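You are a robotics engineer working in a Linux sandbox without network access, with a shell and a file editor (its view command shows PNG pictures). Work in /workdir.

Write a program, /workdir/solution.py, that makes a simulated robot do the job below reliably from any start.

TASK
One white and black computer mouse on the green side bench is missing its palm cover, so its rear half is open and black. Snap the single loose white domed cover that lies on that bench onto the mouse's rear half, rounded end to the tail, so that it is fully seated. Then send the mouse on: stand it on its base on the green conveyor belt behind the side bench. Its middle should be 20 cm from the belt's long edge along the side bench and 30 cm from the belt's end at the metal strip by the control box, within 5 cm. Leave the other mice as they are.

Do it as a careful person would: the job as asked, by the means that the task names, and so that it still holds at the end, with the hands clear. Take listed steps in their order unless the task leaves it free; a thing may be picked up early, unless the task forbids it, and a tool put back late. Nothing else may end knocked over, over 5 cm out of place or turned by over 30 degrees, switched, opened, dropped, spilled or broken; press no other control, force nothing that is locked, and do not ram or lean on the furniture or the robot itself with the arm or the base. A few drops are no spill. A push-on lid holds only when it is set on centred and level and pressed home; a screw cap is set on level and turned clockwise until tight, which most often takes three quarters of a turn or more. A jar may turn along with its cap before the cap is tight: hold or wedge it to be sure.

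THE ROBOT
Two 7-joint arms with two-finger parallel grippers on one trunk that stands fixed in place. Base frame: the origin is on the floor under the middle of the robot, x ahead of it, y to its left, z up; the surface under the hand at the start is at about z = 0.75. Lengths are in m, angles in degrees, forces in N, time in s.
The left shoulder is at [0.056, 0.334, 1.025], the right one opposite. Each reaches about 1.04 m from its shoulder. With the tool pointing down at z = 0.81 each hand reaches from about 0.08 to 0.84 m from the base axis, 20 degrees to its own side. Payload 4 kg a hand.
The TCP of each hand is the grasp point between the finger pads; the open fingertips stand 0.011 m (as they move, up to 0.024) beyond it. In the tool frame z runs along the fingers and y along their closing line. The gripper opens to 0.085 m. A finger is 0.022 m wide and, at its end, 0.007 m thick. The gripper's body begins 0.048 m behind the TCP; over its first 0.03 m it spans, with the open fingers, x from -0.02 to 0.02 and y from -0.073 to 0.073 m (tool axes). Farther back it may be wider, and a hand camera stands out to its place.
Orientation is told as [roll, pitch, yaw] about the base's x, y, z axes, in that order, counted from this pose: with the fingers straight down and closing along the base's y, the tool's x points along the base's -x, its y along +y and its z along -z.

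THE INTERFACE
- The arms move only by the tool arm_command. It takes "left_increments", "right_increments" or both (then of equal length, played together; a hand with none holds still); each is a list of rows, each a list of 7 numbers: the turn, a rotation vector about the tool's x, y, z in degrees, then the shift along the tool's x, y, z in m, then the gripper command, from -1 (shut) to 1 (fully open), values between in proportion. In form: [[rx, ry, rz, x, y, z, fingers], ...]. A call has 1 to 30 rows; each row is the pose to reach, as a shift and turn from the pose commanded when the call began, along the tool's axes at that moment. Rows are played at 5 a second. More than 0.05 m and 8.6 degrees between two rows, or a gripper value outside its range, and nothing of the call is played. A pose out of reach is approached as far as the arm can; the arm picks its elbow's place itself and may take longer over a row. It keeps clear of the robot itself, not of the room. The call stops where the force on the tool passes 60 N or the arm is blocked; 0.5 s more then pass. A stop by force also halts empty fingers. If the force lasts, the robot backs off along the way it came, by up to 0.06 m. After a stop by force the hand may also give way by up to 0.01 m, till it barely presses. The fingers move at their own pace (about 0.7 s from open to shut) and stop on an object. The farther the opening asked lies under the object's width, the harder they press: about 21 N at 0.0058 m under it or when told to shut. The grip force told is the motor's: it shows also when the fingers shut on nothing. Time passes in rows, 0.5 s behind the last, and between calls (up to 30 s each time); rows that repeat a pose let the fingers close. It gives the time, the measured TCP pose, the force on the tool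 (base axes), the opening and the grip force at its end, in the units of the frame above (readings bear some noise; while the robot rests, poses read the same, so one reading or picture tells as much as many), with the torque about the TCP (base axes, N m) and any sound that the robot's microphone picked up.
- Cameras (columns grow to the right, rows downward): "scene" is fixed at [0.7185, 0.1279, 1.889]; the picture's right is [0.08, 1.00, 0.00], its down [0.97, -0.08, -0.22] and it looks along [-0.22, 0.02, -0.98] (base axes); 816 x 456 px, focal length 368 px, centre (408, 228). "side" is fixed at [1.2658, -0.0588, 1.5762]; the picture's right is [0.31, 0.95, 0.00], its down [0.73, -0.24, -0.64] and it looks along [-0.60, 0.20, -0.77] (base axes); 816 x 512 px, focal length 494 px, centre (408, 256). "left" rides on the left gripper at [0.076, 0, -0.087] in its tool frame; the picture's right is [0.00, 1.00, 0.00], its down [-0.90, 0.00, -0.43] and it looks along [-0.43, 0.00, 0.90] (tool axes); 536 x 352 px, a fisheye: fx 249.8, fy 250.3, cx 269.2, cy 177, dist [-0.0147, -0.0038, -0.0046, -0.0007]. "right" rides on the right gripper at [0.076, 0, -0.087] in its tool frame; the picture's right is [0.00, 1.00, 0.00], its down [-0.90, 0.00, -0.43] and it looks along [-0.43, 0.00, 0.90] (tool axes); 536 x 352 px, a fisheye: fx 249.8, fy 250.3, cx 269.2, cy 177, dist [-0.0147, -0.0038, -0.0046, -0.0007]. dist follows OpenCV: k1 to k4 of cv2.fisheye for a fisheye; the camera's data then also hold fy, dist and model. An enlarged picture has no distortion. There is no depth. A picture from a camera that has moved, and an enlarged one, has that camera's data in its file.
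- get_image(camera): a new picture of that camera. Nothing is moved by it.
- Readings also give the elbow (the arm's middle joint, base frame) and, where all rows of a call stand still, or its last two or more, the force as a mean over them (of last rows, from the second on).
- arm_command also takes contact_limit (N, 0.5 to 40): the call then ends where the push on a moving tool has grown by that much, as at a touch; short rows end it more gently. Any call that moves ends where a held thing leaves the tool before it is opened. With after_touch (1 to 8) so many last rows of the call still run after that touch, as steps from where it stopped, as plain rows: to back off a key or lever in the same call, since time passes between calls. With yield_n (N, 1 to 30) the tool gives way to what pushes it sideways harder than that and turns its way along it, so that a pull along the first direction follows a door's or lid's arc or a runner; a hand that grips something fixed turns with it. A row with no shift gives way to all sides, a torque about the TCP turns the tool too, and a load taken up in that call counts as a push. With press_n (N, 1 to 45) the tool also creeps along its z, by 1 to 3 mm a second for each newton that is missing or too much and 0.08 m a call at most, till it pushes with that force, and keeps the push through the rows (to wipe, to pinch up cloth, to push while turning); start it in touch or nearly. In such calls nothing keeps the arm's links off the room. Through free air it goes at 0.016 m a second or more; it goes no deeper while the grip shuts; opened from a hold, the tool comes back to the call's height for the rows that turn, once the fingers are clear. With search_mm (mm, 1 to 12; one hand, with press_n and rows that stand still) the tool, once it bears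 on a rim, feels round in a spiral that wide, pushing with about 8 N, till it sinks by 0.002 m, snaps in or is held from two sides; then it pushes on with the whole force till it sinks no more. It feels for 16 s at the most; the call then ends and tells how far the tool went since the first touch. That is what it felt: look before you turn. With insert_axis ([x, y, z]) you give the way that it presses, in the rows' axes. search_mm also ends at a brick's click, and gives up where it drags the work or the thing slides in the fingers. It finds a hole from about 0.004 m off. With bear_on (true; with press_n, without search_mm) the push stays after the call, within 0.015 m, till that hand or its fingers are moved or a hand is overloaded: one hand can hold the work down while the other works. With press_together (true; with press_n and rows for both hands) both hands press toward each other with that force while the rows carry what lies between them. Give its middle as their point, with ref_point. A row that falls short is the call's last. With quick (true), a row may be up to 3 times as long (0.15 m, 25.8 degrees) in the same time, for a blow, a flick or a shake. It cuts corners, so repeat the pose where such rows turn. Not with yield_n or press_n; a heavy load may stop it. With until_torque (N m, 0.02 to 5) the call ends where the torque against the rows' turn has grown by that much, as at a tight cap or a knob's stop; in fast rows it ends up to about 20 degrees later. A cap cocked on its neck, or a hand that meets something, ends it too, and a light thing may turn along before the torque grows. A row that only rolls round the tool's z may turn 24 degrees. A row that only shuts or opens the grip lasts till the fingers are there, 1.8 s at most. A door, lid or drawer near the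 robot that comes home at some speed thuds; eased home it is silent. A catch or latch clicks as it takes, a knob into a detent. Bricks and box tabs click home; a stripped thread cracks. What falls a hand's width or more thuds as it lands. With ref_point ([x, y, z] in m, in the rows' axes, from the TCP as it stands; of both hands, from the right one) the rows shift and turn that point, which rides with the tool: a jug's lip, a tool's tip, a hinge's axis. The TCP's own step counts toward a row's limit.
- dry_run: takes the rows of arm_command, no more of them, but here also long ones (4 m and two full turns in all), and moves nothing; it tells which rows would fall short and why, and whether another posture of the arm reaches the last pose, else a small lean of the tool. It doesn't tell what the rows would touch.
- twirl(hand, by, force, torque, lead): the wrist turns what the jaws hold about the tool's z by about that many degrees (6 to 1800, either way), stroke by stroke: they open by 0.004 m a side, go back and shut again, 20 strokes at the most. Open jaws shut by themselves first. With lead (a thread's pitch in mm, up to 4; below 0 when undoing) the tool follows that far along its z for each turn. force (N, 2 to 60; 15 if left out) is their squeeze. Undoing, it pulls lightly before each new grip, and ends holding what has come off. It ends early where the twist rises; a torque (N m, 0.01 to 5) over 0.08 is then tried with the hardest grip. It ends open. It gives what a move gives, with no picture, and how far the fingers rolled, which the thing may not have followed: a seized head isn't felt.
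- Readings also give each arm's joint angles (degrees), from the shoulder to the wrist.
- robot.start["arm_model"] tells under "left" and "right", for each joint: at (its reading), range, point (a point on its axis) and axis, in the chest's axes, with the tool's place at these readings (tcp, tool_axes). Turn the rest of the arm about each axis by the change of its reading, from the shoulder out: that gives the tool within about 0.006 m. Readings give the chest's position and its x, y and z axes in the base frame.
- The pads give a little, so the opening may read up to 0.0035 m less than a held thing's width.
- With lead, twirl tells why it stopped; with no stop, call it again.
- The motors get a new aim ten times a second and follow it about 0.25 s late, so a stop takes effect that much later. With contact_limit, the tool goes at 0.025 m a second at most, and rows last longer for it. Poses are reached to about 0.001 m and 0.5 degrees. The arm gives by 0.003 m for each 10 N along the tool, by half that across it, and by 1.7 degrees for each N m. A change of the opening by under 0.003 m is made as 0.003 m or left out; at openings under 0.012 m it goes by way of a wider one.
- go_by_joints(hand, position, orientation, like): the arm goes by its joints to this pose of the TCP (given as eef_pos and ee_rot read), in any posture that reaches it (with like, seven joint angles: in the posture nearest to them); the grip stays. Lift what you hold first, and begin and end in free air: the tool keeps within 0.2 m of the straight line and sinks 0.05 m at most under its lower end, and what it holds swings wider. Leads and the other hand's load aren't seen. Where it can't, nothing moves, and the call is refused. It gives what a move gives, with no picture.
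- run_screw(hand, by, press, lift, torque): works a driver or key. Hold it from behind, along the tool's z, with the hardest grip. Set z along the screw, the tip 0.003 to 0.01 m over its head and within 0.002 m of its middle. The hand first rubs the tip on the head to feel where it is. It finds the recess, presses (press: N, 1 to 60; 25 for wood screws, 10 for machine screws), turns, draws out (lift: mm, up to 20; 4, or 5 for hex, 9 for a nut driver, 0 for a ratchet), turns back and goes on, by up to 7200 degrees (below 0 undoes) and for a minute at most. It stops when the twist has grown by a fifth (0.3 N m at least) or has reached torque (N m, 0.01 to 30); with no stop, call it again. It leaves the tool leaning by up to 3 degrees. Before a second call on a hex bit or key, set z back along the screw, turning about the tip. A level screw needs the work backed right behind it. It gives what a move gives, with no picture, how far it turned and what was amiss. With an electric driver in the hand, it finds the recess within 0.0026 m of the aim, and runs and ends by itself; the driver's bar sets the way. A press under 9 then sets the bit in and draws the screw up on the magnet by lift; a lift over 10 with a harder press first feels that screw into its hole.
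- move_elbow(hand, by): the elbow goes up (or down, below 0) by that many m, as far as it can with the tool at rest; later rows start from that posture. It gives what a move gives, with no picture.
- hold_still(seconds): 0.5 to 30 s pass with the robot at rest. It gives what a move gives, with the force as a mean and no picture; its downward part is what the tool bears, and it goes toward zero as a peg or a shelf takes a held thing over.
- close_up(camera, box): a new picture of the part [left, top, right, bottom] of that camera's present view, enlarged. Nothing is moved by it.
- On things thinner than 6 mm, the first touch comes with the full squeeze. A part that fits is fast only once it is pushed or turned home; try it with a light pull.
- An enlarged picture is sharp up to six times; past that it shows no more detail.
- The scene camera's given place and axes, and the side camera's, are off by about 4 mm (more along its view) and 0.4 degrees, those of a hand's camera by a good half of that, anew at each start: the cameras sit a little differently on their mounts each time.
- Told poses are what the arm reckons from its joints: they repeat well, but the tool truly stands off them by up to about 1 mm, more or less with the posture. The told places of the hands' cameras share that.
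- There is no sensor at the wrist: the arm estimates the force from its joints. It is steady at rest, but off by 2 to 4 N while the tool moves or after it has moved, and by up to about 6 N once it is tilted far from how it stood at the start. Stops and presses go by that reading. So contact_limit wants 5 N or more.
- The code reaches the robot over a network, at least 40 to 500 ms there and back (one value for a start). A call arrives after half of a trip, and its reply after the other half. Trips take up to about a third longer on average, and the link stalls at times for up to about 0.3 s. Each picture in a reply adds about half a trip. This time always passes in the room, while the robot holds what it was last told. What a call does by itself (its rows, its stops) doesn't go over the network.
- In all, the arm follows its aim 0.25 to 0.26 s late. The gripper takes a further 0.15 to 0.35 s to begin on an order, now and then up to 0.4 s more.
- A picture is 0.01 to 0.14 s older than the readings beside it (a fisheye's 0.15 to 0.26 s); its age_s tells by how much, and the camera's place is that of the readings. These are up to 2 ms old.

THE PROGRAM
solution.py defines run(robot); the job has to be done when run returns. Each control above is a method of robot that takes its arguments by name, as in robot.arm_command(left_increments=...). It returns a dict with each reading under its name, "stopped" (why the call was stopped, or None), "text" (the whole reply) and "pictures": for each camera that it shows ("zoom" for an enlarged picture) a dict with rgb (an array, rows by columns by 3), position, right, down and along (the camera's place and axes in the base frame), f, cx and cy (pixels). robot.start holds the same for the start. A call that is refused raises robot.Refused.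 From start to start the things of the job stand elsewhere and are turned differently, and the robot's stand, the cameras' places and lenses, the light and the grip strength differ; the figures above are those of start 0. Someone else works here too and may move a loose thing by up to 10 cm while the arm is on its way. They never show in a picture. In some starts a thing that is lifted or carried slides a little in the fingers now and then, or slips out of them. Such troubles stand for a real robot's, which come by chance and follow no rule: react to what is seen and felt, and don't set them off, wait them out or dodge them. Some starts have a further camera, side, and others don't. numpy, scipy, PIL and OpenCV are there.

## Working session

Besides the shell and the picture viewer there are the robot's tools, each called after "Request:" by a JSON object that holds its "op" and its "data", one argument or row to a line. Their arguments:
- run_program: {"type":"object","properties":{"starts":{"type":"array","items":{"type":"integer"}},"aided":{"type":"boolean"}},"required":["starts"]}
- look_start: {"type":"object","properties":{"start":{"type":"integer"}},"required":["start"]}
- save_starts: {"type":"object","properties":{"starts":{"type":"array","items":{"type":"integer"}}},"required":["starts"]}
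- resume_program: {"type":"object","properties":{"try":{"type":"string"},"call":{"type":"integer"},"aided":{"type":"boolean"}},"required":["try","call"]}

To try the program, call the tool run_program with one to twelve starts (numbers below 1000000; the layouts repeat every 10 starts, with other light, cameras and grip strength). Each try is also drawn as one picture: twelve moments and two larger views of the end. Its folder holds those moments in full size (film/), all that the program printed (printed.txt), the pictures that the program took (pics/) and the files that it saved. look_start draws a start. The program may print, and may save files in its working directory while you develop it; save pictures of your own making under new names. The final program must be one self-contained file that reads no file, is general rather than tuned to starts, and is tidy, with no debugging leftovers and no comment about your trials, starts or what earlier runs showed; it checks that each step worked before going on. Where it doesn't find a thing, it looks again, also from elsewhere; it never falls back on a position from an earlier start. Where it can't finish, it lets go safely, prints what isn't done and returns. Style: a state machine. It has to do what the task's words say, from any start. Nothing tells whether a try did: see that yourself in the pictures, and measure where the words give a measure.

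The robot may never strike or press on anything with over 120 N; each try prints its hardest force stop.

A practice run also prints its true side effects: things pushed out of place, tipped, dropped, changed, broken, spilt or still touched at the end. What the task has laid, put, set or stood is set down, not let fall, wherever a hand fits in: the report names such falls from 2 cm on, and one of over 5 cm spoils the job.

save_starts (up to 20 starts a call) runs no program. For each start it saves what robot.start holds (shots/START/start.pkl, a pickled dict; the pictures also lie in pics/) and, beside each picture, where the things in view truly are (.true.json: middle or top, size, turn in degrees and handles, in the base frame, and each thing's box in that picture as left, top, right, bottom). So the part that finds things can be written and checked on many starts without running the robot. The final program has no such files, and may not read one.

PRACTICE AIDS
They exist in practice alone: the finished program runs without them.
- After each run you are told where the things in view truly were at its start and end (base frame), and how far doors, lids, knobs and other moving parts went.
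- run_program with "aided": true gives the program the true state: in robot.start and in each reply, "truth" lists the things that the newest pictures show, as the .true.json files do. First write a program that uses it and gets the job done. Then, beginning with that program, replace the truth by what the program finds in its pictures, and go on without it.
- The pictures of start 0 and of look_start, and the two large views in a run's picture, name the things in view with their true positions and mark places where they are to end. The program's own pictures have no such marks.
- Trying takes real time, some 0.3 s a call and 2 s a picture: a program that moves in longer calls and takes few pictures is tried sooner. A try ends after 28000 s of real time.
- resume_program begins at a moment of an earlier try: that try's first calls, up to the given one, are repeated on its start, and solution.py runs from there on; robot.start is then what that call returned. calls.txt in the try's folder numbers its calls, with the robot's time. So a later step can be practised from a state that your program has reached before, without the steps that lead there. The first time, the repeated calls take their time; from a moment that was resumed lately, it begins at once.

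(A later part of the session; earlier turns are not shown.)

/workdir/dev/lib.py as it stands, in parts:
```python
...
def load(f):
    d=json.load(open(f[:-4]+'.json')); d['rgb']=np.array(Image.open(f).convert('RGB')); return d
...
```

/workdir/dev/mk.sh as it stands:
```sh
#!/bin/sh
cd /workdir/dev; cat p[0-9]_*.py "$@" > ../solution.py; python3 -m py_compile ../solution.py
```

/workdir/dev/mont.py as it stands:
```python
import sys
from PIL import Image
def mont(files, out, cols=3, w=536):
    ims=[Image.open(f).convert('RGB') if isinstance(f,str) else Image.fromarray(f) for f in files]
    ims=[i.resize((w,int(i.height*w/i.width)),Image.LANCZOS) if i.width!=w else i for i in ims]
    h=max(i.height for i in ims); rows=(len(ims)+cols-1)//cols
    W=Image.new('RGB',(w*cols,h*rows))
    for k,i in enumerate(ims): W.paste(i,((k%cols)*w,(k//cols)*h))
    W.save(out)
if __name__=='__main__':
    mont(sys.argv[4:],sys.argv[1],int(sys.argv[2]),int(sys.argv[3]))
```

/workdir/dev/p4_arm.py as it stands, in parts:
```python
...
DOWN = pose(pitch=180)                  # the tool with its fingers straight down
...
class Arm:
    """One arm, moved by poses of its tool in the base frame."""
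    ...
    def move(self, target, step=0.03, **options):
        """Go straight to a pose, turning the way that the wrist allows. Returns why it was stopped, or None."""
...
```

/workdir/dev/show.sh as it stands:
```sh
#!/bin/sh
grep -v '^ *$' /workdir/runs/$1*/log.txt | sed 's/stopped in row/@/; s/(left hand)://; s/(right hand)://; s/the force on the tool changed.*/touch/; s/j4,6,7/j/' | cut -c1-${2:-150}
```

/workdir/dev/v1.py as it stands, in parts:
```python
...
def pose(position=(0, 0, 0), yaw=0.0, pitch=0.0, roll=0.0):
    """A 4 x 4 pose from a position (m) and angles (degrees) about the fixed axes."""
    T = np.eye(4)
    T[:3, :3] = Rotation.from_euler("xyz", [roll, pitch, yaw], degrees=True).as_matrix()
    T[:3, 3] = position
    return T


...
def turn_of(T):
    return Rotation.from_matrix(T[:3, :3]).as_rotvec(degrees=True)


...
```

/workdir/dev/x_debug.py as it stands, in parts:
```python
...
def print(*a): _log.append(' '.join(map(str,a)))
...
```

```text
truly, at the start (base frame, m): finished mouse middle [0.506, 0.143, 0.769], turned -125.0 degrees; conveyor belt top [0.83, 0.25, 0.753], turned -90.0 degrees; bag of light guides middle [0.455, 0.5, 0.798], turned -90.0 degrees; left mouse button middle [0.653, 0.545, 0.78], turned to -0.0 degrees (shut 0.0, open 1.0); yellow thumb button middle [0.664, 0.53, 0.775], slid to -0.0 (shut 0.0, open 0.001); white palm cover middle [0.44, -0.03, 0.762], turned -90.0 degrees; yellow speed button middle [0.673, 0.56, 0.787], slid to -0.0 (shut 0.0, open 0.001); scroll wheel middle [0.649, 0.564, 0.777], turned to -0.0 degrees (shut 0.0, open 360.0); right mouse button middle [0.66, 0.581, 0.78], turned to -0.0 degrees (shut 0.0, open 1.0); right mouse button middle [0.495, 0.173, 0.777], turned to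 -0.0 degrees (shut 0.0, open 1.0); loose-covered mouse middle [0.682, 0.558, 0.772], turned -101.0 degrees; white palm cover middle [0.72, 0.551, 0.777], turned -101.0 degrees; yellow speed button middle [0.499, 0.148, 0.784], slid to -0.0 (shut 0.0, open 0.001); scroll wheel middle [0.478, 0.162, 0.774], turned to -0.0 degrees (shut 0.0, open 360.0); frosted light guide middle [0.515, 0.137, 0.778], turned -125.0 degrees; left mouse button middle [0.474, 0.143, 0.777], turned to -0.0 degrees (shut 0.0, open 1.0)
truly, at the end (base frame, m): finished mouse middle [0.788, 0.142, 0.772], turned -104.0 degrees; conveyor belt top [0.83, 0.25, 0.753], turned -90.0 degrees; bag of light guides middle [0.455, 0.5, 0.798], turned -90.0 degrees; left mouse button middle [0.653, 0.545, 0.78], turned to -0.0 degrees (shut 0.0, open 1.0); scroll wheel middle [0.649, 0.564, 0.777], turned to -0.0 degrees (shut 0.0, open 360.0); yellow thumb button middle [0.664, 0.53, 0.775], slid to -0.0 (shut 0.0, open 0.001); yellow speed button middle [0.673, 0.56, 0.787], slid to -0.0 (shut 0.0, open 0.001); right mouse button middle [0.66, 0.581, 0.78], turned to -0.0 degrees (shut 0.0, open 1.0); loose-covered mouse middle [0.682, 0.558, 0.772], turned -101.0 degrees; left mouse button middle [0.654, 0.639, 0.78], turned to -0.0 degrees (shut 0.0, open 1.0); yellow thumb button middle [0.664, 0.623, 0.775], slid to -0.0 (shut 0.0, open 0.001); scroll wheel middle [0.65, 0.659, 0.777], turned to -0.0 degrees (shut 0.0, open 360.0); frosted light guide middle [0.655, -0.264, 0.77], turned -180.0 degrees; frosted light guide middle [0.656, -0.268, 0.761], turned -111.0 degrees; frosted light guide middle [0.63, -0.238, 0.759], turned 0.0 degrees; white palm cover middle [0.72, 0.551, 0.777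], turned -101.0 degrees
truly, parts that move: left mouse button turns from 0 (shut) to 1 (open) degrees: -0 at the start, -0 to -0 on the way, -0 at the end; yellow thumb button slides from 0 (shut) to 1 (open) mm: -0 at the start, -0 to -0 on the way, -0 at the end; yellow speed button slides from 0 (shut) to 1 (open) mm: -0 at the start, -0 to -0 on the way, -0 at the end; scroll wheel turns from 0 (shut) to 360 (open) degrees: -0 at the start, -0 to -0 on the way, -0 at the end; right mouse button turns from 0 (shut) to 1 (open) degrees: -0 at the start, -0 to -0 on the way, -0 at the end; right mouse button turns from 0 (shut) to 1 (open) degrees: -0 at the start, -0 to -0 on the way, -0 at the end; scroll wheel turns from 0 (shut) to 360 (open) degrees: -0 at the start, -0 to -0 on the way, -0 at the end; left mouse button turns from 0 (shut) to 1 (open) degrees: -0 at the start, -0 to -0 on the way, -0 at the end
Done: the cover is seated and the mouse stands on the belt.
survey pickC alignC setC inspect pressC inspect pickM placeM checkM

start 105: the program ran to its end; ended at 81 s after 58 calls; force stops 0; side effects: none; picture: runs/014_start105/film.png
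truly, at the start (base frame, m): finished mouse middle [0.565, 0.064, 0.769], turned 59.0 degrees; conveyor belt top [0.88, 0.2, 0.753], turned -90.0 degrees; white palm cover middle [0.49, -0.08, 0.762], turned -90.0 degrees; bag of light guides middle [0.505, 0.45, 0.798], turned -90.0 degrees; frosted light guide middle [0.665, -0.266, 0.757], turned -81.0 degrees; frosted light guide middle [0.68, -0.288, 0.759], turned 0.0 degrees; frosted light guide middle [0.555, 0.07, 0.778], turned 59.0 degrees; left mouse button middle [0.708, -0.074, 0.78], turned to -0.0 degrees (shut 0.0, open 1.0); frosted light guide middle [0.693, -0.275, 0.752], turned -157.0 degrees; frosted light guide middle [0.695, -0.289, 0.758], turned -134.0 degrees; right mouse button middle [0.578, 0.035, 0.777], turned to -0.0 degrees (shut 0.0, open 1.0); yellow thumb button middle [0.718, -0.09, 0.775], slid to -0.0 (shut 0.0, open 0.001); yellow speed button middle [0.573, 0.059, 0.784], slid to -0.0 (shut 0.0, open 0.001); scroll wheel middle [0.705, -0.054, 0.777], turned to -0.0 degrees (shut 0.0, open 360.0); frosted light guide middle [0.698, -0.301, 0.76], turned -110.0 degrees; frosted light guide middle [0.705, -0.314, 0.77], turned -180.0 degrees
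truly, at the end (base frame, m): finished mouse middle [0.845, 0.11, 0.772], turned 75.0 degrees; conveyor belt top [0.88, 0.2, 0.753], turned -90.0 degrees; bag of light guides middle [0.505, 0.45, 0.798], turned -90.0 degrees; left mouse button middle [0.703, 0.495, 0.78], turned to -0.0 degrees (shut 0.0, open 1.0); scroll wheel middle [0.699, 0.514, 0.777], turned to -0.0 degrees (shut 0.0, open 360.0); right mouse button middle [0.71, 0.531, 0.78], turned to -0.0 degrees (shut 0.0, open 1.0); yellow speed button middle [0.723, 0.51, 0.787], slid to -0.0 (shut 0.0, open 0.001); left mouse button middle [0.704, 0.589, 0.78], turned to -0.0 degrees (shut 0.0, open 1.0); yellow thumb button middle [0.714, 0.573, 0.775], slid to -0.0 (shut 0.0, open 0.001); scroll wheel middle [0.7, 0.609, 0.777], turned to -0.0 degrees (shut 0.0, open 360.0); frosted light guide middle [0.68, -0.288, 0.759], turned 0.0 degrees; frosted light guide middle [0.743, 0.506, 0.781], turned -101.0 degrees; loose-covered mouse middle [0.732, 0.508, 0.772], turned -101.0 degrees; frosted light guide middle [0.705, -0.314, 0.77], turned -180.0 degrees; frosted light guide middle [0.665, -0.266, 0.757], turned -81.0 degrees; frosted light guide middle [0.706, -0.318, 0.761], turned -111.0 degrees
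truly, parts that move: left mouse button turns from 0 (shut) to 1 (open) degrees: -0 at the start, -0 to -0 on the way, -0 at the end; right mouse button turns from 0 (shut) to 1 (open) degrees: -0 at the start, -0 to -0 on the way, -0 at the end; yellow thumb button slides from 0 (shut) to 1 (open) mm: -0 at the start, -0 to -0 on the way, -0 at the end; yellow speed button slides from 0 (shut) to 1 (open) mm: -0 at the start, -0 to -0 on the way, -0 at the end; scroll wheel turns from 0 (shut) to 360 (open) degrees: -0 at the start, -0 to -0 on the way, -0 at the end; left mouse button turns from 0 (shut) to 1 (open) degrees: -0 at the start, -0 to -0 on the way, -0 at the end; scroll wheel turns from 0 (shut) to 360 (open) degrees: -0 at the start, -0 to -0 on the way, -0 at the end; left mouse button turns from 0 (shut) to 1 (open) degrees: -0 at the start, -0 to -0 on the way, -0 at the end
Done: the cover is seated and the mouse stands on the belt.
survey pickC alignC setC inspect pressC inspect pickM placeM checkM

start 106: the program ran to its end; ended at 90 s after 61 calls; force stops 0; side effects: none; picture: runs/014_start106/film.png
truly, at the start (base frame, m): finished mouse middle [0.566, 0.001, 0.769], turned 63.0 degrees; conveyor belt top [0.88, 0.15, 0.753], turned -90.0 degrees; white palm cover middle [0.49, -0.13, 0.762], turned -90.0 degrees; bag of light guides middle [0.505, 0.4, 0.798], turned -90.0 degrees; frosted light guide middle [0.665, -0.316, 0.757], turned -81.0 degrees; right mouse button middle [0.581, -0.027, 0.777], turned to -0.0 degrees (shut 0.0, open 1.0); frosted light guide middle [0.556, 0.006, 0.778], turned 63.0 degrees; yellow speed button middle [0.574, -0.003, 0.784], slid to -0.0 (shut 0.0, open 0.001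); yellow thumb button middle [0.591, 0.023, 0.772], slid to -0.0 (shut 0.0, open 0.001); left mouse button middle [0.708, -0.124, 0.78], turned to -0.0 degrees (shut 0.0, open 1.0); frosted light guide middle [0.68, -0.338, 0.759], turned 0.0 degrees; scroll wheel middle [0.596, -0.015, 0.774], turned to -0.0 degrees (shut 0.0, open 360.0); frosted light guide middle [0.693, -0.325, 0.752], turned -157.0 degrees; scroll wheel middle [0.705, -0.104, 0.777], turned to -0.0 degrees (shut 0.0, open 360.0); frosted light guide middle [0.695, -0.339, 0.758], turned -134.0 degrees; left mouse button middle [0.597, 0.005, 0.777], turned to -0.0 degrees (shut 0.0, open 1.0)
truly, at the end (base frame, m): finished mouse middle [0.836, 0.042, 0.772], turned 69.0 degrees; conveyor belt top [0.88, 0.15, 0.753], turned -90.0 degrees; bag of light guides middle [0.505, 0.4, 0.798], turned -90.0 degrees; scroll wheel middle [0.699, 0.464, 0.777], turned to -0.0 degrees (shut 0.0, open 360.0); left mouse button middle [0.703, 0.445, 0.78], turned to -0.0 degrees (shut 0.0, open 1.0); limp polythene of a slit bag middle [0.512, 0.71, 0.754], its own corners [[0.448, 0.766, 0.751], [0.461, 0.643, 0.759], [0.578, 0.664, 0.753], [0.564, 0.766, 0.75]], 93% lying open; right mouse button middle [0.71, 0.481, 0.78], turned to -0.0 degrees (shut 0.0, open 1.0); left mouse button middle [0.704, 0.539, 0.78], turned to -0.0 degrees (shut 0.0, open 1.0); yellow speed button middle [0.723, 0.46, 0.787], slid to -0.0 (shut 0.0, open 0.001); frosted light guide middle [0.68, -0.338, 0.759], turned 0.0 degrees; scroll wheel middle [0.7, 0.559, 0.777], turned to -0.0 degrees (shut 0.0, open 360.0); frosted light guide middle [0.665, -0.316, 0.757], turned -81.0 degrees; frosted light guide middle [0.705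, -0.364, 0.77], turned -180.0 degrees; frosted light guide middle [0.698, -0.351, 0.76], turned -110.0 degrees; frosted light guide middle [0.706, -0.368, 0.761], turned -111.0 degrees; yellow speed button middle [0.724, 0.553, 0.787], slid to -0.0 (shut 0.0, open 0.001)
truly, parts that move: right mouse button turns from 0 (shut) to 1 (open) degrees: -0 at the start, -0 to -0 on the way, -0 at the end; yellow speed button slides from 0 (shut) to 1 (open) mm: -0 at the start, -0 to -0 on the way, -0 at the end; yellow thumb button slides from 0 (shut) to 1 (open) mm: -0 at the start, -0 to -0 on the way, -0 at the end; left mouse button turns from 0 (shut) to 1 (open) degrees: -0 at the start, -0 to -0 on the way, -0 at the end; scroll wheel turns from 0 (shut) to 360 (open) degrees: -0 at the start, -0 to -0 on the way, 0 at the end; scroll wheel turns from 0 (shut) to 360 (open) degrees: -0 at the start, -0 to -0 on the way, -0 at the end; left mouse button turns from 0 (shut) to 1 (open) degrees: -0 at the start, -0 to -0 on the way, -0 at the end; left mouse button turns from 0 (shut) to 1 (open) degrees: -0 at the start, -0 to -0 on the way, -0 at the end
Done: the cover is seated and the mouse stands on the belt.
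survey pickC alignC setC inspect pressC inspect pickM placeM checkM

start 107: the program ran to its end; ended at 104 s after 59 calls; force stops 0; side effects: none; picture: runs/014_start107/film.png
truly, at the start (base frame, m): finished mouse middle [0.472, 0.05, 0.769], turned -141.0 degrees; conveyor belt top [0.83, 0.2, 0.753], turned -90.0 degrees; bag of light guides middle [0.455, 0.45, 0.798], turned -90.0 degrees; right mouse button middle [0.47, 0.082, 0.777], turned to -0.0 degrees (shut 0.0, open 1.0); scroll wheel middle [0.451, 0.076, 0.774], turned to -0.0 degrees (shut 0.0, open 360.0); frosted light guide middle [0.615, -0.265, 0.757], turned -81.0 degrees; yellow speed button middle [0.466, 0.057, 0.784], slid to -0.0 (shut 0.0, open 0.001); white palm cover middle [0.44, -0.08, 0.762], turned -90.0 degrees; frosted light guide middle [0.63, -0.288, 0.759], turned 0.0 degrees; left mouse button middle [0.441, 0.059, 0.777], turned to -0.0 degrees (shut 0.0, open 1.0); yellow thumb button middle [0.664, 0.48, 0.775], slid to -0.0 (shut 0.0, open 0.001); left mouse button middle [0.653, 0.495, 0.78], turned to -0.0 degrees (shut 0.0, open 1.0); frosted light guide middle [0.645, -0.289, 0.758], turned -134.0 degrees; frosted light guide middle [0.655, -0.314, 0.77], turned -180.0 degrees; frosted light guide middle [0.643, -0.275, 0.752], turned -157.0 degrees; frosted light guide middle [0.479, 0.041, 0.778], turned -141.0 degrees
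truly, at the end (base frame, m): finished mouse middle [0.783, 0.098, 0.772], turned -108.0 degrees; conveyor belt top [0.83, 0.2, 0.753], turned -90.0 degrees; bag of light guides middle [0.455, 0.45, 0.798], turned -90.0 degrees; left mouse button middle [0.653, 0.495, 0.78], turned to -0.0 degrees (shut 0.0, open 1.0); scroll wheel middle [0.649, 0.514, 0.777], turned to -0.0 degrees (shut 0.0, open 360.0); right mouse button middle [0.66, 0.531, 0.78], turned to -0.0 degrees (shut 0.0, open 1.0); yellow speed button middle [0.673, 0.51, 0.787], slid to -0.0 (shut 0.0, open 0.001); left mouse button middle [0.654, 0.589, 0.78], turned to -0.0 degrees (shut 0.0, open 1.0); yellow thumb button middle [0.664, 0.573, 0.775], slid to -0.0 (shut 0.0, open 0.001); loose-covered mouse middle [0.682, 0.508, 0.772], turned -101.0 degrees; scroll wheel middle [0.65, 0.609, 0.777], turned to -0.0 degrees (shut 0.0, open 360.0); frosted light guide middle [0.63, -0.288, 0.759], turned 0.0 degrees; frosted light guide middle [0.655, -0.314, 0.77], turned -180.0 degrees; yellow speed button middle [0.674, 0.603, 0.787], slid to -0.0 (shut 0.0, open 0.001); frosted light guide middle [0.656, -0.318, 0.761], turned -111.0 degrees; frosted light guide middle [0.648, -0.301, 0.76], turned -110.0 degrees
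truly, parts that move: right mouse button turns from 0 (shut) to 1 (open) degrees: -0 at the start, -0 to -0 on the way, -0 at the end; scroll wheel turns from 0 (shut) to 360 (open) degrees: -0 at the start, -0 to -0 on the way, -0 at the end; yellow speed button slides from 0 (shut) to 1 (open) mm: -0 at the start, -0 to -0 on the way, -0 at the end; left mouse button turns from 0 (shut) to 1 (open) degrees: -0 at the start, -0 to -0 on the way, -0 at the end; yellow thumb button slides from 0 (shut) to 1 (open) mm: -0 at the start, -0 to -0 on the way, -0 at the end; left mouse button turns from 0 (shut) to 1 (open) degrees: -0 at the start, -0 to -0 on the way, -0 at the end; left mouse button turns from 0 (shut) to 1 (open) degrees: -0 at the start, -0 to -0 on the way, -0 at the end; scroll wheel turns from 0 (shut) to 360 (open) degrees: -0 at the start, -0 to -0 on the way, -0 at the end
Done: the cover is seated and the mouse stands on the belt.
survey pickC alignC setC inspect pressC inspect pickM placeM checkM

start 108: the program ran to its end; ended at 120 s after 125 calls; force stops 0; side effects: none; picture: runs/014_start108/film.png
truly, at the start (base frame, m): finished mouse middle [0.484, 0.095, 0.769], turned 157.0 degrees; conveyor belt top [0.83, 0.2, 0.753], turned -90.0 degrees; left mouse button middle [0.478, 0.126, 0.777], turned to -0.0 degrees (shut 0.0, open 1.0); scroll wheel middle [0.498, 0.126, 0.774], turned to -0.0 degrees (shut 0.0, open 360.0); white palm cover middle [0.44, -0.08, 0.762], turned -90.0 degrees; yellow speed button middle [0.488, 0.103, 0.784], slid to -0.0 (shut 0.0, open 0.001); yellow thumb button middle [0.461, 0.118, 0.772], slid to -0.0 (shut 0.0, open 0.001); right mouse button middle [0.511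, 0.112, 0.777], turned to -0.0 degrees (shut 0.0, open 1.0); bag of light guides middle [0.455, 0.451, 0.798], turned -90.0 degrees; frosted light guide middle [0.48, 0.085, 0.778], turned 156.0 degrees; left mouse button middle [0.658, -0.074, 0.78], turned to -0.0 degrees (shut 0.0, open 1.0); scroll wheel middle [0.655, -0.054, 0.777], turned to -0.0 degrees (shut 0.0, open 360.0); yellow speed button middle [0.679, -0.061, 0.787], slid to -0.0 (shut 0.0, open 0.001); right mouse button middle [0.668, -0.039, 0.78], turned to -0.0 degrees (shut 0.0, open 1.0); frosted light guide middle [0.615, -0.265, 0.757], turned -81.0 degrees; frosted light guide middle [0.699, -0.066, 0.781], turned -105.0 degrees
truly, at the end (base frame, m): finished mouse middle [0.484, 0.095, 0.769], turned 157.0 degrees; conveyor belt top [0.83, 0.2, 0.753], turned -90.0 degrees; bag of light guides middle [0.455, 0.451, 0.798], turned -90.0 degrees; left mouse button middle [0.653, 0.495, 0.78], turned to -0.0 degrees (shut 0.0, open 1.0); scroll wheel middle [0.648, 0.515, 0.777], turned to -0.0 degrees (shut 0.0, open 360.0); yellow speed button middle [0.673, 0.51, 0.787], slid to -0.0 (shut 0.0, open 0.001); right mouse button middle [0.66, 0.531, 0.78], turned to -0.0 degrees (shut 0.0, open 1.0); left mouse button middle [0.653, 0.589, 0.78], turned to -0.0 degrees (shut 0.0, open 1.0); frosted light guide middle [0.693, 0.506, 0.781], turned -101.0 degrees; loose-covered mouse middle [0.682, 0.508, 0.772], turned -101.0 degrees; yellow thumb button middle [0.664, 0.573, 0.775], slid to -0.0 (shut 0.0, open 0.001); scroll wheel middle [0.65, 0.609, 0.777], turned to -0.0 degrees (shut 0.0, open 360.0); frosted light guide middle [0.63, -0.288, 0.759], turned 0.0 degrees; frosted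 light guide middle [0.655, -0.314, 0.77], turned -179.0 degrees; frosted light guide middle [0.656, -0.318, 0.761], turned -111.0 degrees; yellow speed button middle [0.674, 0.603, 0.787], slid to -0.0 (shut 0.0, open 0.001)
truly, parts that move: left mouse button turns from 0 (shut) to 1 (open) degrees: -0 at the start, -0 to -0 on the way, -0 at the end; scroll wheel turns from 0 (shut) to 360 (open) degrees: -0 at the start, -0 to -0 on the way, -0 at the end; yellow speed button slides from 0 (shut) to 1 (open) mm: -0 at the start, -0 to -0 on the way, -0 at the end; yellow thumb button slides from 0 (shut) to 1 (open) mm: -0 at the start, -0 to -0 on the way, -0 at the end; right mouse button turns from 0 (shut) to 1 (open) degrees: -0 at the start, -0 to -0 on the way, -0 at the end; left mouse button turns from 0 (shut) to 1 (open) degrees: -0 at the start, -0 to -0 on the way, -0 at the end; scroll wheel turns from 0 (shut) to 360 (open) degrees: -0 at the start, -0 to -0 on the way, -0 at the end; right mouse button turns from 0 (shut) to 1 (open) degrees: -0 at the start, -0 to -0 on the way, -0 at the end
Not done: the cover is not seated and the mouse is not in its place on the belt (the step 'survey' keeps failing).
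survey pickC survey pickC survey pickC survey pickC survey pickC survey pickC survey pickC survey pickC

start 109: the program ran to its end; ended at 92 s after 58 calls; force stops 0; side effects: none; picture: runs/014_start109/film.png
truly, at the start (base frame, m): finished mouse middle [0.457, 0.1, 0.769], turned 12.0 degrees; conveyor belt top [0.83, 0.2, 0.753], turned -90.0 degrees; frosted light guide middle [0.455, 0.111, 0.778], turned 12.0 degrees; yellow speed button middle [0.459, 0.091, 0.784], slid to -0.0 (shut 0.0, open 0.001); yellow thumb button middle [0.49, 0.094, 0.772], slid to -0.0 (shut 0.0, open 0.001); left mouse button middle [0.48, 0.078, 0.777], turned to -0.0 degrees (shut 0.0, open 1.0); right mouse button middle [0.444, 0.071, 0.777], turned to -0.0 degrees (shut 0.0, open 1.0); scroll wheel middle [0.464, 0.067, 0.774], turned to -0.0 degrees (shut 0.0, open 360.0); bag of light guides middle [0.455, 0.45, 0.798], turned -90.0 degrees; white palm cover middle [0.44, -0.08, 0.762], turned -90.0 degrees; frosted light guide middle [0.615, -0.265, 0.757], turned -81.0 degrees; frosted light guide middle [0.63, -0.288, 0.759], turned 0.0 degrees; frosted light guide middle [0.643, -0.275, 0.752], turned -157.0 degrees; frosted light guide middle [0.645, -0.289, 0.758], turned -134.0 degrees; frosted light guide middle [0.655, -0.314, 0.77], turned -180.0 degrees; left mouse button middle [0.658, -0.074, 0.78], turned to -0.0 degrees (shut 0.0, open 1.0)
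truly, at the end (base frame, m): finished mouse middle [0.782, 0.097, 0.772], turned 71.0 degrees; conveyor belt top [0.83, 0.2, 0.753], turned -90.0 degrees; bag of light guides middle [0.455, 0.45, 0.798], turned -90.0 degrees; left mouse button middle [0.653, 0.495, 0.78], turned to -0.0 degrees (shut 0.0, open 1.0); scroll wheel middle [0.649, 0.514, 0.777], turned to -0.0 degrees (shut 0.0, open 360.0); yellow thumb button middle [0.664, 0.48, 0.775], slid to -0.0 (shut 0.0, open 0.001); right mouse button middle [0.66, 0.531, 0.78], turned to -0.0 degrees (shut 0.0, open 1.0); yellow speed button middle [0.673, 0.51, 0.787], slid to -0.0 (shut 0.0, open 0.001); left mouse button middle [0.654, 0.589, 0.78], turned to -0.0 degrees (shut 0.0, open 1.0); frosted light guide middle [0.693, 0.506, 0.781], turned -101.0 degrees; yellow thumb button middle [0.664, 0.573, 0.775], slid to -0.0 (shut 0.0, open 0.001); loose-covered mouse middle [0.682, 0.508, 0.772], turned -101.0 degrees; scroll wheel middle [0.65, 0.609, 0.777], turned to -0.0 degrees (shut 0.0, open 360.0); frosted light guide middle [0.63, -0.288, 0.759], turned 0.0 degrees; frosted light guide middle [0.655, -0.314, 0.77], turned -180.0 degrees; yellow speed button middle [0.674, 0.603, 0.787], slid to -0.0 (shut 0.0, open 0.001)
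truly, parts that move: yellow speed button slides from 0 (shut) to 1 (open) mm: -0 at the start, -0 to -0 on the way, -0 at the end; yellow thumb button slides from 0 (shut) to 1 (open) mm: -0 at the start, -0 to -0 on the way, -0 at the end; left mouse button turns from 0 (shut) to 1 (open) degrees: -0 at the start, -0 to -0 on the way, -0 at the end; right mouse button turns from 0 (shut) to 1 (open) degrees: -0 at the start, -0 to -0 on the way, -0 at the end; scroll wheel turns from 0 (shut) to 360 (open) degrees: -0 at the start, -0 to -0 on the way, -0 at the end; left mouse button turns from 0 (shut) to 1 (open) degrees: -0 at the start, -0 to -0 on the way, -0 at the end; left mouse button turns from 0 (shut) to 1 (open) degrees: -0 at the start, -0 to -0 on the way, -0 at the end; left mouse button turns from 0 (shut) to 1 (open) degrees: -0 at the start, -0 to -0 on the way, -0 at the end
Done: the cover is seated and the mouse stands on the belt.
survey pickC alignC setC inspect pressC inspect pickM placeM checkM

start 110: the program ran to its end; ended at 81 s after 58 calls; force stops 0; side effects: none; picture: runs/014_start110/film.png
truly, at the start (base frame, m): finished mouse middle [0.476, 0.127, 0.769], turned 75.0 degrees; conveyor belt top [0.83, 0.25, 0.753], turned -90.0 degrees; frosted light guide middle [0.615, -0.215, 0.757], turned -81.0 degrees; frosted light guide middle [0.63, -0.238, 0.759], turned 0.0 degrees; white palm cover middle [0.44, -0.03, 0.762], turned -90.0 degrees; frosted light guide middle [0.643, -0.225, 0.752], turned -157.0 degrees; frosted light guide middle [0.645, -0.239, 0.758], turned -134.0 degrees; yellow speed button middle [0.485, 0.125, 0.784], slid to -0.0 (shut 0.0, open 0.001); frosted light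 guide middle [0.655, -0.264, 0.77], turned -180.0 degrees; frosted light guide middle [0.648, -0.251, 0.76], turned -110.0 degrees; frosted light guide middle [0.465, 0.13, 0.778], turned 75.0 degrees; left mouse button middle [0.506, 0.138, 0.777], turned to -0.0 degrees (shut 0.0, open 1.0); left mouse button middle [0.658, -0.024, 0.78], turned to -0.0 degrees (shut 0.0, open 1.0); frosted light guide middle [0.67, -0.252, 0.767], turned 52.0 degrees; frosted light guide middle [0.656, -0.268, 0.761], turned -111.0 degrees; scroll wheel middle [0.509, 0.118, 0.774], turned to -0.0 degrees (shut 0.0, open 360.0)
truly, at the end (base frame, m): finished mouse middle [0.791, 0.154, 0.772], turned 76.0 degrees; conveyor belt top [0.83, 0.25, 0.753], turned -90.0 degrees; bag of light guides middle [0.455, 0.5, 0.798], turned -90.0 degrees; left mouse button middle [0.653, 0.545, 0.78], turned to -0.0 degrees (shut 0.0, open 1.0); scroll wheel middle [0.649, 0.564, 0.777], turned to -0.0 degrees (shut 0.0, open 360.0); yellow speed button middle [0.673, 0.56, 0.787], slid to -0.0 (shut 0.0, open 0.001); right mouse button middle [0.66, 0.581, 0.78], turned to -0.0 degrees (shut 0.0, open 1.0); loose-covered mouse middle [0.682, 0.558, 0.772], turned -101.0 degrees; left mouse button middle [0.654, 0.639, 0.78], turned to -0.0 degrees (shut 0.0, open 1.0); yellow thumb button middle [0.664, 0.623, 0.775], slid to -0.0 (shut 0.0, open 0.001); scroll wheel middle [0.65, 0.659, 0.777], turned to -0.0 degrees (shut 0.0, open 360.0); frosted light guide middle [0.655, -0.264, 0.77], turned -180.0 degrees; frosted light guide middle [0.656, -0.268, 0.761], turned -111.0 degrees; frosted light guide middle [0.63, -0.238, 0.759], turned 0.0 degrees; white palm cover middle [0.72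, 0.551, 0.777], turned -101.0 degrees; yellow speed button middle [0.674, 0.653, 0.787], slid to -0.0 (shut 0.0, open 0.001)
truly, parts that move: yellow speed button slides from 0 (shut) to 1 (open) mm: -0 at the start, -0 to -0 on the way, -0 at the end; left mouse button turns from 0 (shut) to 1 (open) degrees: -0 at the start, -0 to -0 on the way, -0 at the end; left mouse button turns from 0 (shut) to 1 (open) degrees: -0 at the start, -0 to -0 on the way, -0 at the end; scroll wheel turns from 0 (shut) to 360 (open) degrees: -0 at the start, -0 to -0 on the way, -0 at the end; left mouse button turns from 0 (shut) to 1 (open) degrees: -0 at the start, -0 to -0 on the way, -0 at the end; left mouse button turns from 0 (shut) to 1 (open) degrees: -0 at the start, -0 to -0 on the way, -0 at the end; scroll wheel turns from 0 (shut) to 360 (open) degrees: -0 at the start, -0 to -0 on the way, -0 at the end; yellow thumb button slides from 0 (shut) to 1 (open) mm: -0 at the start, -0 to -0 on the way, -0 at the end
Done: the cover is seated and the mouse stands on the belt.
survey pickC alignC setC inspect pressC inspect pickM placeM checkM

start 111: the program ran to its end; ended at 84 s after 59 calls; force stops 0; side effects: none; picture: runs/014_start111/film.png
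truly, at the start (base frame, m): finished mouse middle [0.469, 0.036, 0.769], turned 98.0 degrees; conveyor belt top [0.83, 0.15, 0.753], turned -90.0 degrees; white palm cover middle [0.44, -0.13, 0.762], turned -90.0 degrees; yellow thumb button middle [0.476, 0.068, 0.772], slid to -0.0 (shut 0.0, open 0.001); left mouse button middle [0.492, 0.058, 0.777], turned to -0.0 degrees (shut 0.0, open 1.0); bag of light guides middle [0.455, 0.4, 0.798], turned -90.0 degrees; yellow speed button middle [0.478, 0.037, 0.784], slid to -0.0 (shut 0.0, open 0.001); scroll wheel middle [0.503, 0.041, 0.774], turned to -0.0 degrees (shut 0.0, open 360.0); frosted light guide middle [0.458, 0.034, 0.778], turned 98.0 degrees; frosted light guide middle [0.615, -0.315, 0.757], turned -81.0 degrees; right mouse button middle [0.497, 0.022, 0.777], turned to -0.0 degrees (shut 0.0, open 1.0); left mouse button middle [0.658, -0.124, 0.78], turned to -0.0 degrees (shut 0.0, open 1.0); frosted light guide middle [0.63, -0.338, 0.759], turned 0.0 degrees; scroll wheel middle [0.655, -0.104, 0.777], turned to -0.0 degrees (shut 0.0, open 360.0); frosted light guide middle [0.643, -0.325, 0.752], turned -157.0 degrees; frosted light guide middle [0.645, -0.339, 0.758], turned -134.0 degrees
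truly, at the end (base frame, m): finished mouse middle [0.785, 0.053, 0.772], turned 68.0 degrees; conveyor belt top [0.83, 0.15, 0.753], turned -90.0 degrees; bag of light guides middle [0.455, 0.4, 0.798], turned -90.0 degrees; scroll wheel middle [0.649, 0.464, 0.777], turned to -0.0 degrees (shut 0.0, open 360.0); left mouse button middle [0.653, 0.445, 0.78], turned to -0.0 degrees (shut 0.0, open 1.0); right mouse button middle [0.66, 0.481, 0.78], turned to -0.0 degrees (shut 0.0, open 1.0); yellow speed button middle [0.673, 0.46, 0.787], slid to -0.0 (shut 0.0, open 0.001); left mouse button middle [0.654, 0.539, 0.78], turned to -0.0 degrees (shut 0.0, open 1.0); yellow thumb button middle [0.664, 0.43, 0.775], slid to -0.0 (shut 0.0, open 0.001); scroll wheel middle [0.65, 0.559, 0.777], turned to -0.0 degrees (shut 0.0, open 360.0); yellow thumb button middle [0.664, 0.523, 0.775], slid to -0.0 (shut 0.0, open 0.001); frosted light guide middle [0.63, -0.338, 0.759], turned 0.0 degrees; frosted light guide middle [0.655, -0.364, 0.77], turned -180.0 degrees; yellow speed button middle [0.674, 0.553, 0.787], slid to -0.0 (shut 0.0, open 0.001); frosted light guide middle [0.615, -0.315, 0.757], turned -81.0 degrees; right mouse button middle [0.662, 0.574, 0.78], turned to -0.0 degrees (shut 0.0, open 1.0)
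truly, parts that move: yellow thumb button slides from 0 (shut) to 1 (open) mm: -0 at the start, -0 to -0 on the way, -0 at the end; left mouse button turns from 0 (shut) to 1 (open) degrees: -0 at the start, -0 to -0 on the way, -0 at the end; yellow speed button slides from 0 (shut) to 1 (open) mm: -0 at the start, -0 to -0 on the way, -0 at the end; scroll wheel turns from 0 (shut) to 360 (open) degrees: -0 at the start, -0 to -0 on the way, -0 at the end; right mouse button turns from 0 (shut) to 1 (open) degrees: -0 at the start, -0 to -0 on the way, -0 at the end; left mouse button turns from 0 (shut) to 1 (open) degrees: -0 at the start, -0 to -0 on the way, -0 at the end; scroll wheel turns from 0 (shut) to 360 (open) degrees: -0 at the start, -0 to -0 on the way, -0 at the end; left mouse button turns from 0 (shut) to 1 (open) degrees: -0 at the start, -0 to -0 on the way, -0 at the end
Done: the cover is seated and the mouse stands on the belt.
survey pickC alignC setC inspect pressC inspect pickM placeM checkM

start 112: the program ran to its end; ended at 84 s after 58 calls; force stops 0; side effects: none; picture: runs/014_start112/film.png
truly, at the start (base frame, m): finished mouse middle [0.53, 0.085, 0.769], turned 31.0 degrees; conveyor belt top [0.83, 0.2, 0.753], turned -90.0 degrees; frosted light guide middle [0.615, -0.265, 0.757], turned -81.0 degrees; white palm cover middle [0.44, -0.08, 0.762], turned -90.0 degrees; frosted light guide middle [0.63, -0.288, 0.759], turned 0.0 degrees; frosted light guide middle [0.645, -0.289, 0.758], turned -134.0 degrees; frosted light guide middle [0.643, -0.275, 0.752], turned -157.0 degrees; frosted light guide middle [0.655, -0.314, 0.77], turned -180.0 degrees; frosted light guide middle [0.648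, -0.301, 0.76], turned -110.0 degrees; frosted light guide middle [0.656, -0.318, 0.761], turned -111.0 degrees; frosted light guide middle [0.67, -0.302, 0.767], turned 52.0 degrees; left mouse button middle [0.658, -0.074, 0.78], turned to -0.0 degrees (shut 0.0, open 1.0); bag of light guides middle [0.455, 0.45, 0.798], turned -90.0 degrees; frosted light guide middle [0.67, -0.325, 0.762], turned -8.0 degrees; frosted light guide middle [0.662, -0.324, 0.754], turned -131.0 degrees; frosted light guide middle [0.7, -0.292, 0.766], turned -148.0 degrees
truly, at the end (base frame, m): finished mouse middle [0.788, 0.103, 0.772], turned 73.0 degrees; conveyor belt top [0.83, 0.2, 0.753], turned -90.0 degrees; bag of light guides middle [0.455, 0.45, 0.798], turned -90.0 degrees; left mouse button middle [0.653, 0.495, 0.78], turned to -0.0 degrees (shut 0.0, open 1.0); scroll wheel middle [0.649, 0.514, 0.777], turned to -0.0 degrees (shut 0.0, open 360.0); right mouse button middle [0.66, 0.531, 0.78], turned to -0.0 degrees (shut 0.0, open 1.0); yellow speed button middle [0.673, 0.51, 0.787], slid to -0.0 (shut 0.0, open 0.001); left mouse button middle [0.654, 0.589, 0.78], turned to -0.0 degrees (shut 0.0, open 1.0); frosted light guide middle [0.693, 0.506, 0.781], turned -101.0 degrees; loose-covered mouse middle [0.682, 0.508, 0.772], turned -101.0 degrees; scroll wheel middle [0.65, 0.609, 0.777], turned to -0.0 degrees (shut 0.0, open 360.0); frosted light guide middle [0.63, -0.288, 0.759], turned 0.0 degrees; frosted light guide middle [0.655, -0.314, 0.77], turned -180.0 degrees; frosted light guide middle [0.656, -0.318, 0.761], turned -111.0 degrees; yellow speed button middle [0.674, 0.603, 0.787], slid to -0.0 (shut 0.0, open 0.001); frosted light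 guide middle [0.648, -0.301, 0.76], turned -110.0 degrees
truly, parts that move: left mouse button turns from 0 (shut) to 1 (open) degrees: -0 at the start, -0 to -0 on the way, -0 at the end; left mouse button turns from 0 (shut) to 1 (open) degrees: -0 at the start, -0 to -0 on the way, -0 at the end; scroll wheel turns from 0 (shut) to 360 (open) degrees: -0 at the start, -0 to -0 on the way, -0 at the end; yellow thumb button slides from 0 (shut) to 1 (open) mm: -0 at the start, -0 to -0 on the way, -0 at the end; right mouse button turns from 0 (shut) to 1 (open) degrees: -0 at the start, -0 to -0 on the way, -0 at the end; yellow speed button slides from 0 (shut) to 1 (open) mm: -0 at the start, -0 to -0 on the way, -0 at the end; left mouse button turns from 0 (shut) to 1 (open) degrees: -0 at the start, -0 to -0 on the way, -0 at the end; scroll wheel turns from 0 (shut) to 360 (open) degrees: -0 at the start, -0 to -0 on the way, -0 at the end
Done: the cover is seated and the mouse stands on the belt.
survey pickC alignC setC inspect pressC inspect pickM placeM checkM
```

```bash
cd /workdir; cp solution.py dev/v2.py; dev/show.sh 014_start108 | sed -n '1,22p'; python3 dev/mont.py /tmp/m.png 3 450 $(ls runs/014_start108/pics/*.png | sed -n '5,10p')
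```

```text
ST survey
  mv l t3 10 [412.9 446.2 1024.4|-0.1 0.1 59.2] F [ 1.1 -1.7 -0.6] g85.1/0 j 101 87 94 roll -110   
  mv r t5 10 [409.4 -455.3 1024.8|0.1 -0.0 -58.8] F [0.1 0.7 1.8] g85.1/0 j 99 71 138 roll 110   
  pick_out [488.7 94.8 752.5|-0.1 -0.1 -113.7] [408.4 -80.1 734.1|-0.1 -8.5 0.3]
ST pick_cover
  mv l t10 15 [426.4 32.8 910.5|-0.2 0.1 12.8] F [0.7 1.2 0. ] g85.1/0 j 95 83 80 roll -98   
  ms cover 0.87 [405.7 -81.3 730.4|-0.1 -8.5 0.1] d [-2.8 -1.2 -0.2]
  mv l t11 4 [427.1 32.0 910.7|-0.3 0.1 12.9] F [-0.4  0.6  0.3] g85.1/0 j 95 84 80 roll -98   
  mv l t11 9 [427.9 31.4 909.5|-0.3 0.1 12.9] F [-0.4 -0.8 -0.3] g85.1/0 j 95 84 80 roll -98   
  ms cover 0.81 [406.9 -82.2 730.8|-0.1 -8.6 0.1] d [ 1.  -0.9 -0.3]
  mv l t12 4 [428.3 31.1 909.3|-0.7 0.0 12.9] F [ 0.6 -0.8  1.4] g85.1/0 j 95 84 79 roll -98   
  mv l t13 9 [429.0 30.1 909.4|-0.7 -0.1 12.9] F [-0.1  1.3  1. ] g85.1/0 j 95 84 79 roll -98   
  ms cover 0.86 [406.1 -81.7 730.8|-0.2 -8.5 0.1] d [-0.7  0.5 -0.1]
  mv l t14 4 [429.3 29.6 908.5|-0.9 -0.0 12.8] F [ 0.5 -0.2  1. ] g85.1/0 j 95 87 78 roll -98   
  mv l t15 9 [429.8 28.8 908.2|-0.8 0.0 12.8] F [ 1.5 -0.1  0.7] g85.1/0 j 95 86 78 roll -98   
  ms cover 0.84 [405.9 -81.9 731.1|-0.2 -8.6 0.1] d [-0.2 -0.1  0.1]
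  mv l t16 4 [430.4 27.8 908.4|-0.9 -0.0 12.8] F [1.2 0.2 1.8] g85.1/0 j 94 86 78 roll -98   
  mv l t17 9 [431.0 27.0 907.4|-1.4 -0.1 12.8] F [-1.1  0.6 -0.9] g85.1/0 j 95 86 78 roll -98   
ST survey
  mv l t20 12 [414.1 446.3 1026.0|0.1 -0.2 58.8] F [ 0.2 -1.3  0.1] g85.1/0 j 100 101 81 roll -110   
  pick_out [488.7 94.9 752.5|-0.0 -0.1 -113.8] [408.2 -80.4 734.0|-0.1 -8.5 0.6]
ST pick_cover
```

View /tmp/m.png

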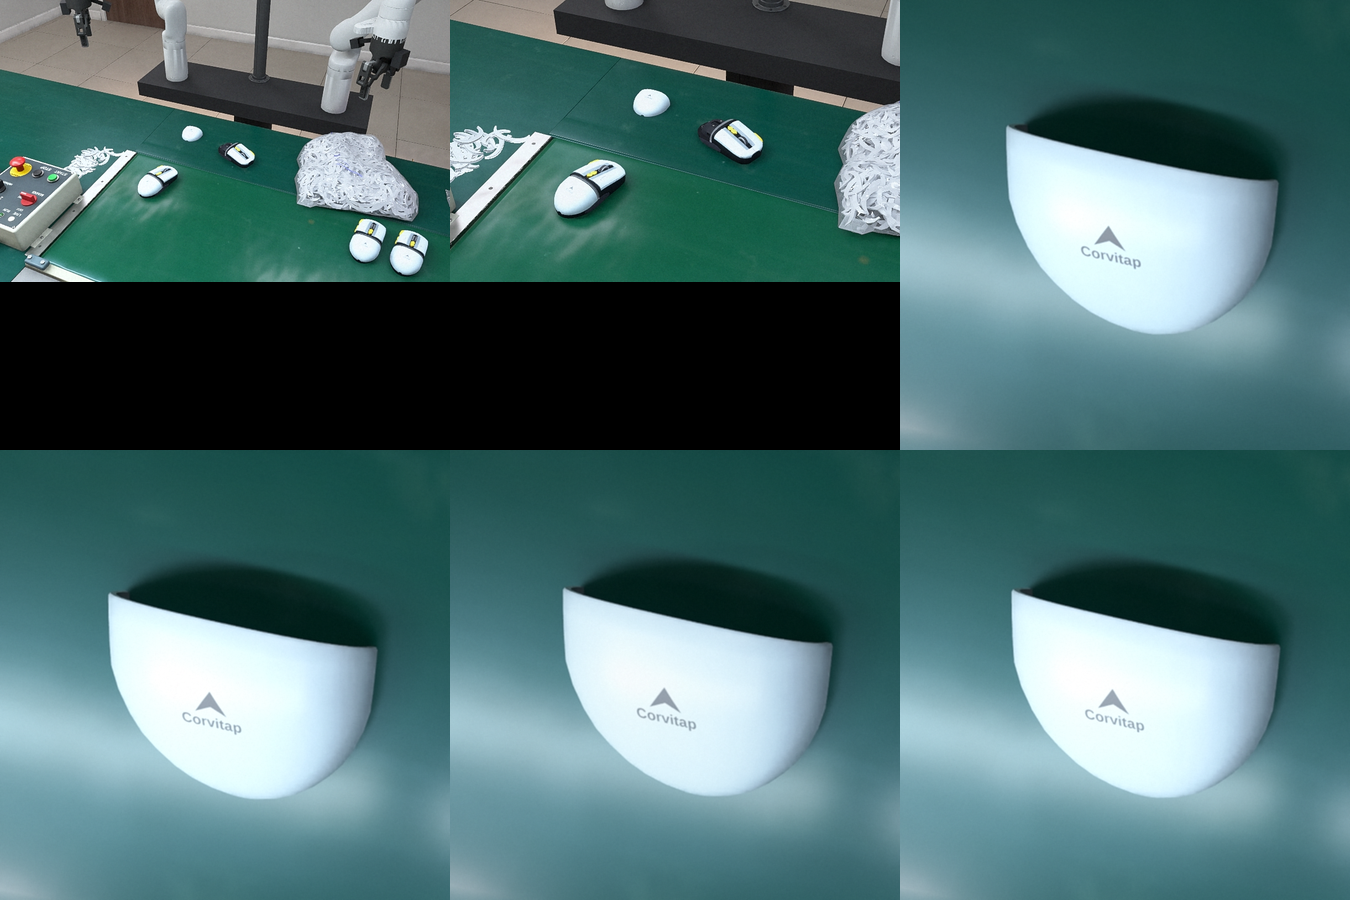

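```bash
cd /workdir; head -12 runs/014_start108/calls.txt | cut -c1-200; cat > dev/x3.py <<'E'
def run(robot):
    A=Arm(robot,'left')
    short=lambda r: print(' | '.join(l for l in r['text'].split('\n') if not l.startswith(('right','chest','left_f')))[:600])
    short(robot.start)
    T=pose((.427,-.08,.88))@DOWN
    w=inv(A.tool)@T
    print(robot.dry_run(left_increments=[[*map(float,turn_of(w)),*map(float,w[:3,3]),1]])['text'][:500])
    A.move(T); short(A.reply)
E
dev/mk.sh x3.py; python3 - <<'E'
import pickle,numpy as np
for i in range(0,40):
    s=pickle.load(open(f'/workdir/shots/{i}/start.pkl','rb'))
    if i%4==0: print(i,s['left_eef_pos'],s['left_joint angles'],s['left_elbow'],s['right_joint angles'][2],s['right_elbow'],s['chest position'])
E
```

```text
1 2.6 s arm_command
2 5.2 s arm_command
3 5.3 s get_image
4 5.8 s close_up
5 9.6 s arm_command
6 9.7 s close_up
7 10.6 s arm_command
8 11.4 s arm_command
9 11.5 s close_up
10 12.3 s arm_command
11 13.1 s arm_command
12 13.2 s close_up
0 [0.4576, 0.292, 1.0601] [-41.5, 27.2, -71.9, 88.0, 25.8, 83.5, 148.6] [0.1938, 0.4609, 1.4021] -46.6 [0.2789, -0.3799, 1.3811] [0.0001, -0.0, 1.0247]
4 [0.485, 0.2457, 1.0529] [-23.7, 25.7, -53.8, 83.1, 20.7, 81.5, 149.6] [0.22, 0.409, 1.406] -37.5 [0.2061, -0.3319, 1.4192] [0.0001, -0.0, 1.0248]
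8 [0.5547, 0.2937, 0.9765] [-30.3, 45.0, -68.0, 80.3, 41.5, 81.8, 142.8] [0.3088, 0.4859, 1.326] -38.8 [0.2009, -0.337, 1.4209] [-0.0001, 0.0002, 1.0247]
12 [0.4778, 0.2582, 1.0513] [-12.5, 18.9, -30.9, 85.6, 9.8, 78.1, 160.9] [0.1891, 0.3648, 1.4239] -42.7 [0.2618, -0.3648, 1.3931] [0.0002, 0.0, 1.0249]
16 [0.5034, 0.2046, 1.0092] [-7.8, 26.8, -36.3, 84.1, 16.1, 74.3, 150.1] [0.2441, 0.3622, 1.4021] -57.2 [0.2771, -0.4491, 1.3652] [0.0001, 0.0001, 1.0249]
20 [0.4744, 0.2644, 0.998] [-34.1, 33.7, -69.5, 92.8, 32.3, 76.5, 139.9] [0.244, 0.466, 1.378] -41.2 [0.206, -0.3398, 1.419] [0.0, 0.0, 1.0247]
24 [0.4868, 0.3455, 1.0514] [41.8, 25.3, 67.1, 87.3, -23.4, 82.8, -153.8] [0.2041, 0.213, 1.4032] -30.1 [0.232, -0.2981, 1.4081] [-0.0001, 0.0001, 1.0247]
28 [0.4906, 0.2341, 0.9901] [-18.6, 28.1, -47.3, 90.1, 21.4, 71.2, 147.7] [0.241, 0.399, 1.398] -42.0 [0.188, -0.35, 1.425] [-0.0, 0.0, 1.0249]
32 [0.4644, 0.2826, 1.0213] [-33.5, 24.7, -58.2, 92.3, 21.6, 75.0, 152.0] [0.1981, 0.431, 1.409] -37.1 [0.294, -0.3312, 1.374] [0.0001, -0.0001, 1.0249]
36 [0.5152, 0.1713, 1.0396] [3.4, 26.6, -25.4, 75.7, 11.2, 80.1, 151.7] [0.2461, 0.3249, 1.4022] -56.9 [0.2981, -0.4501, 1.3511] [-0.0001, -0.0001, 1.0248]
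```

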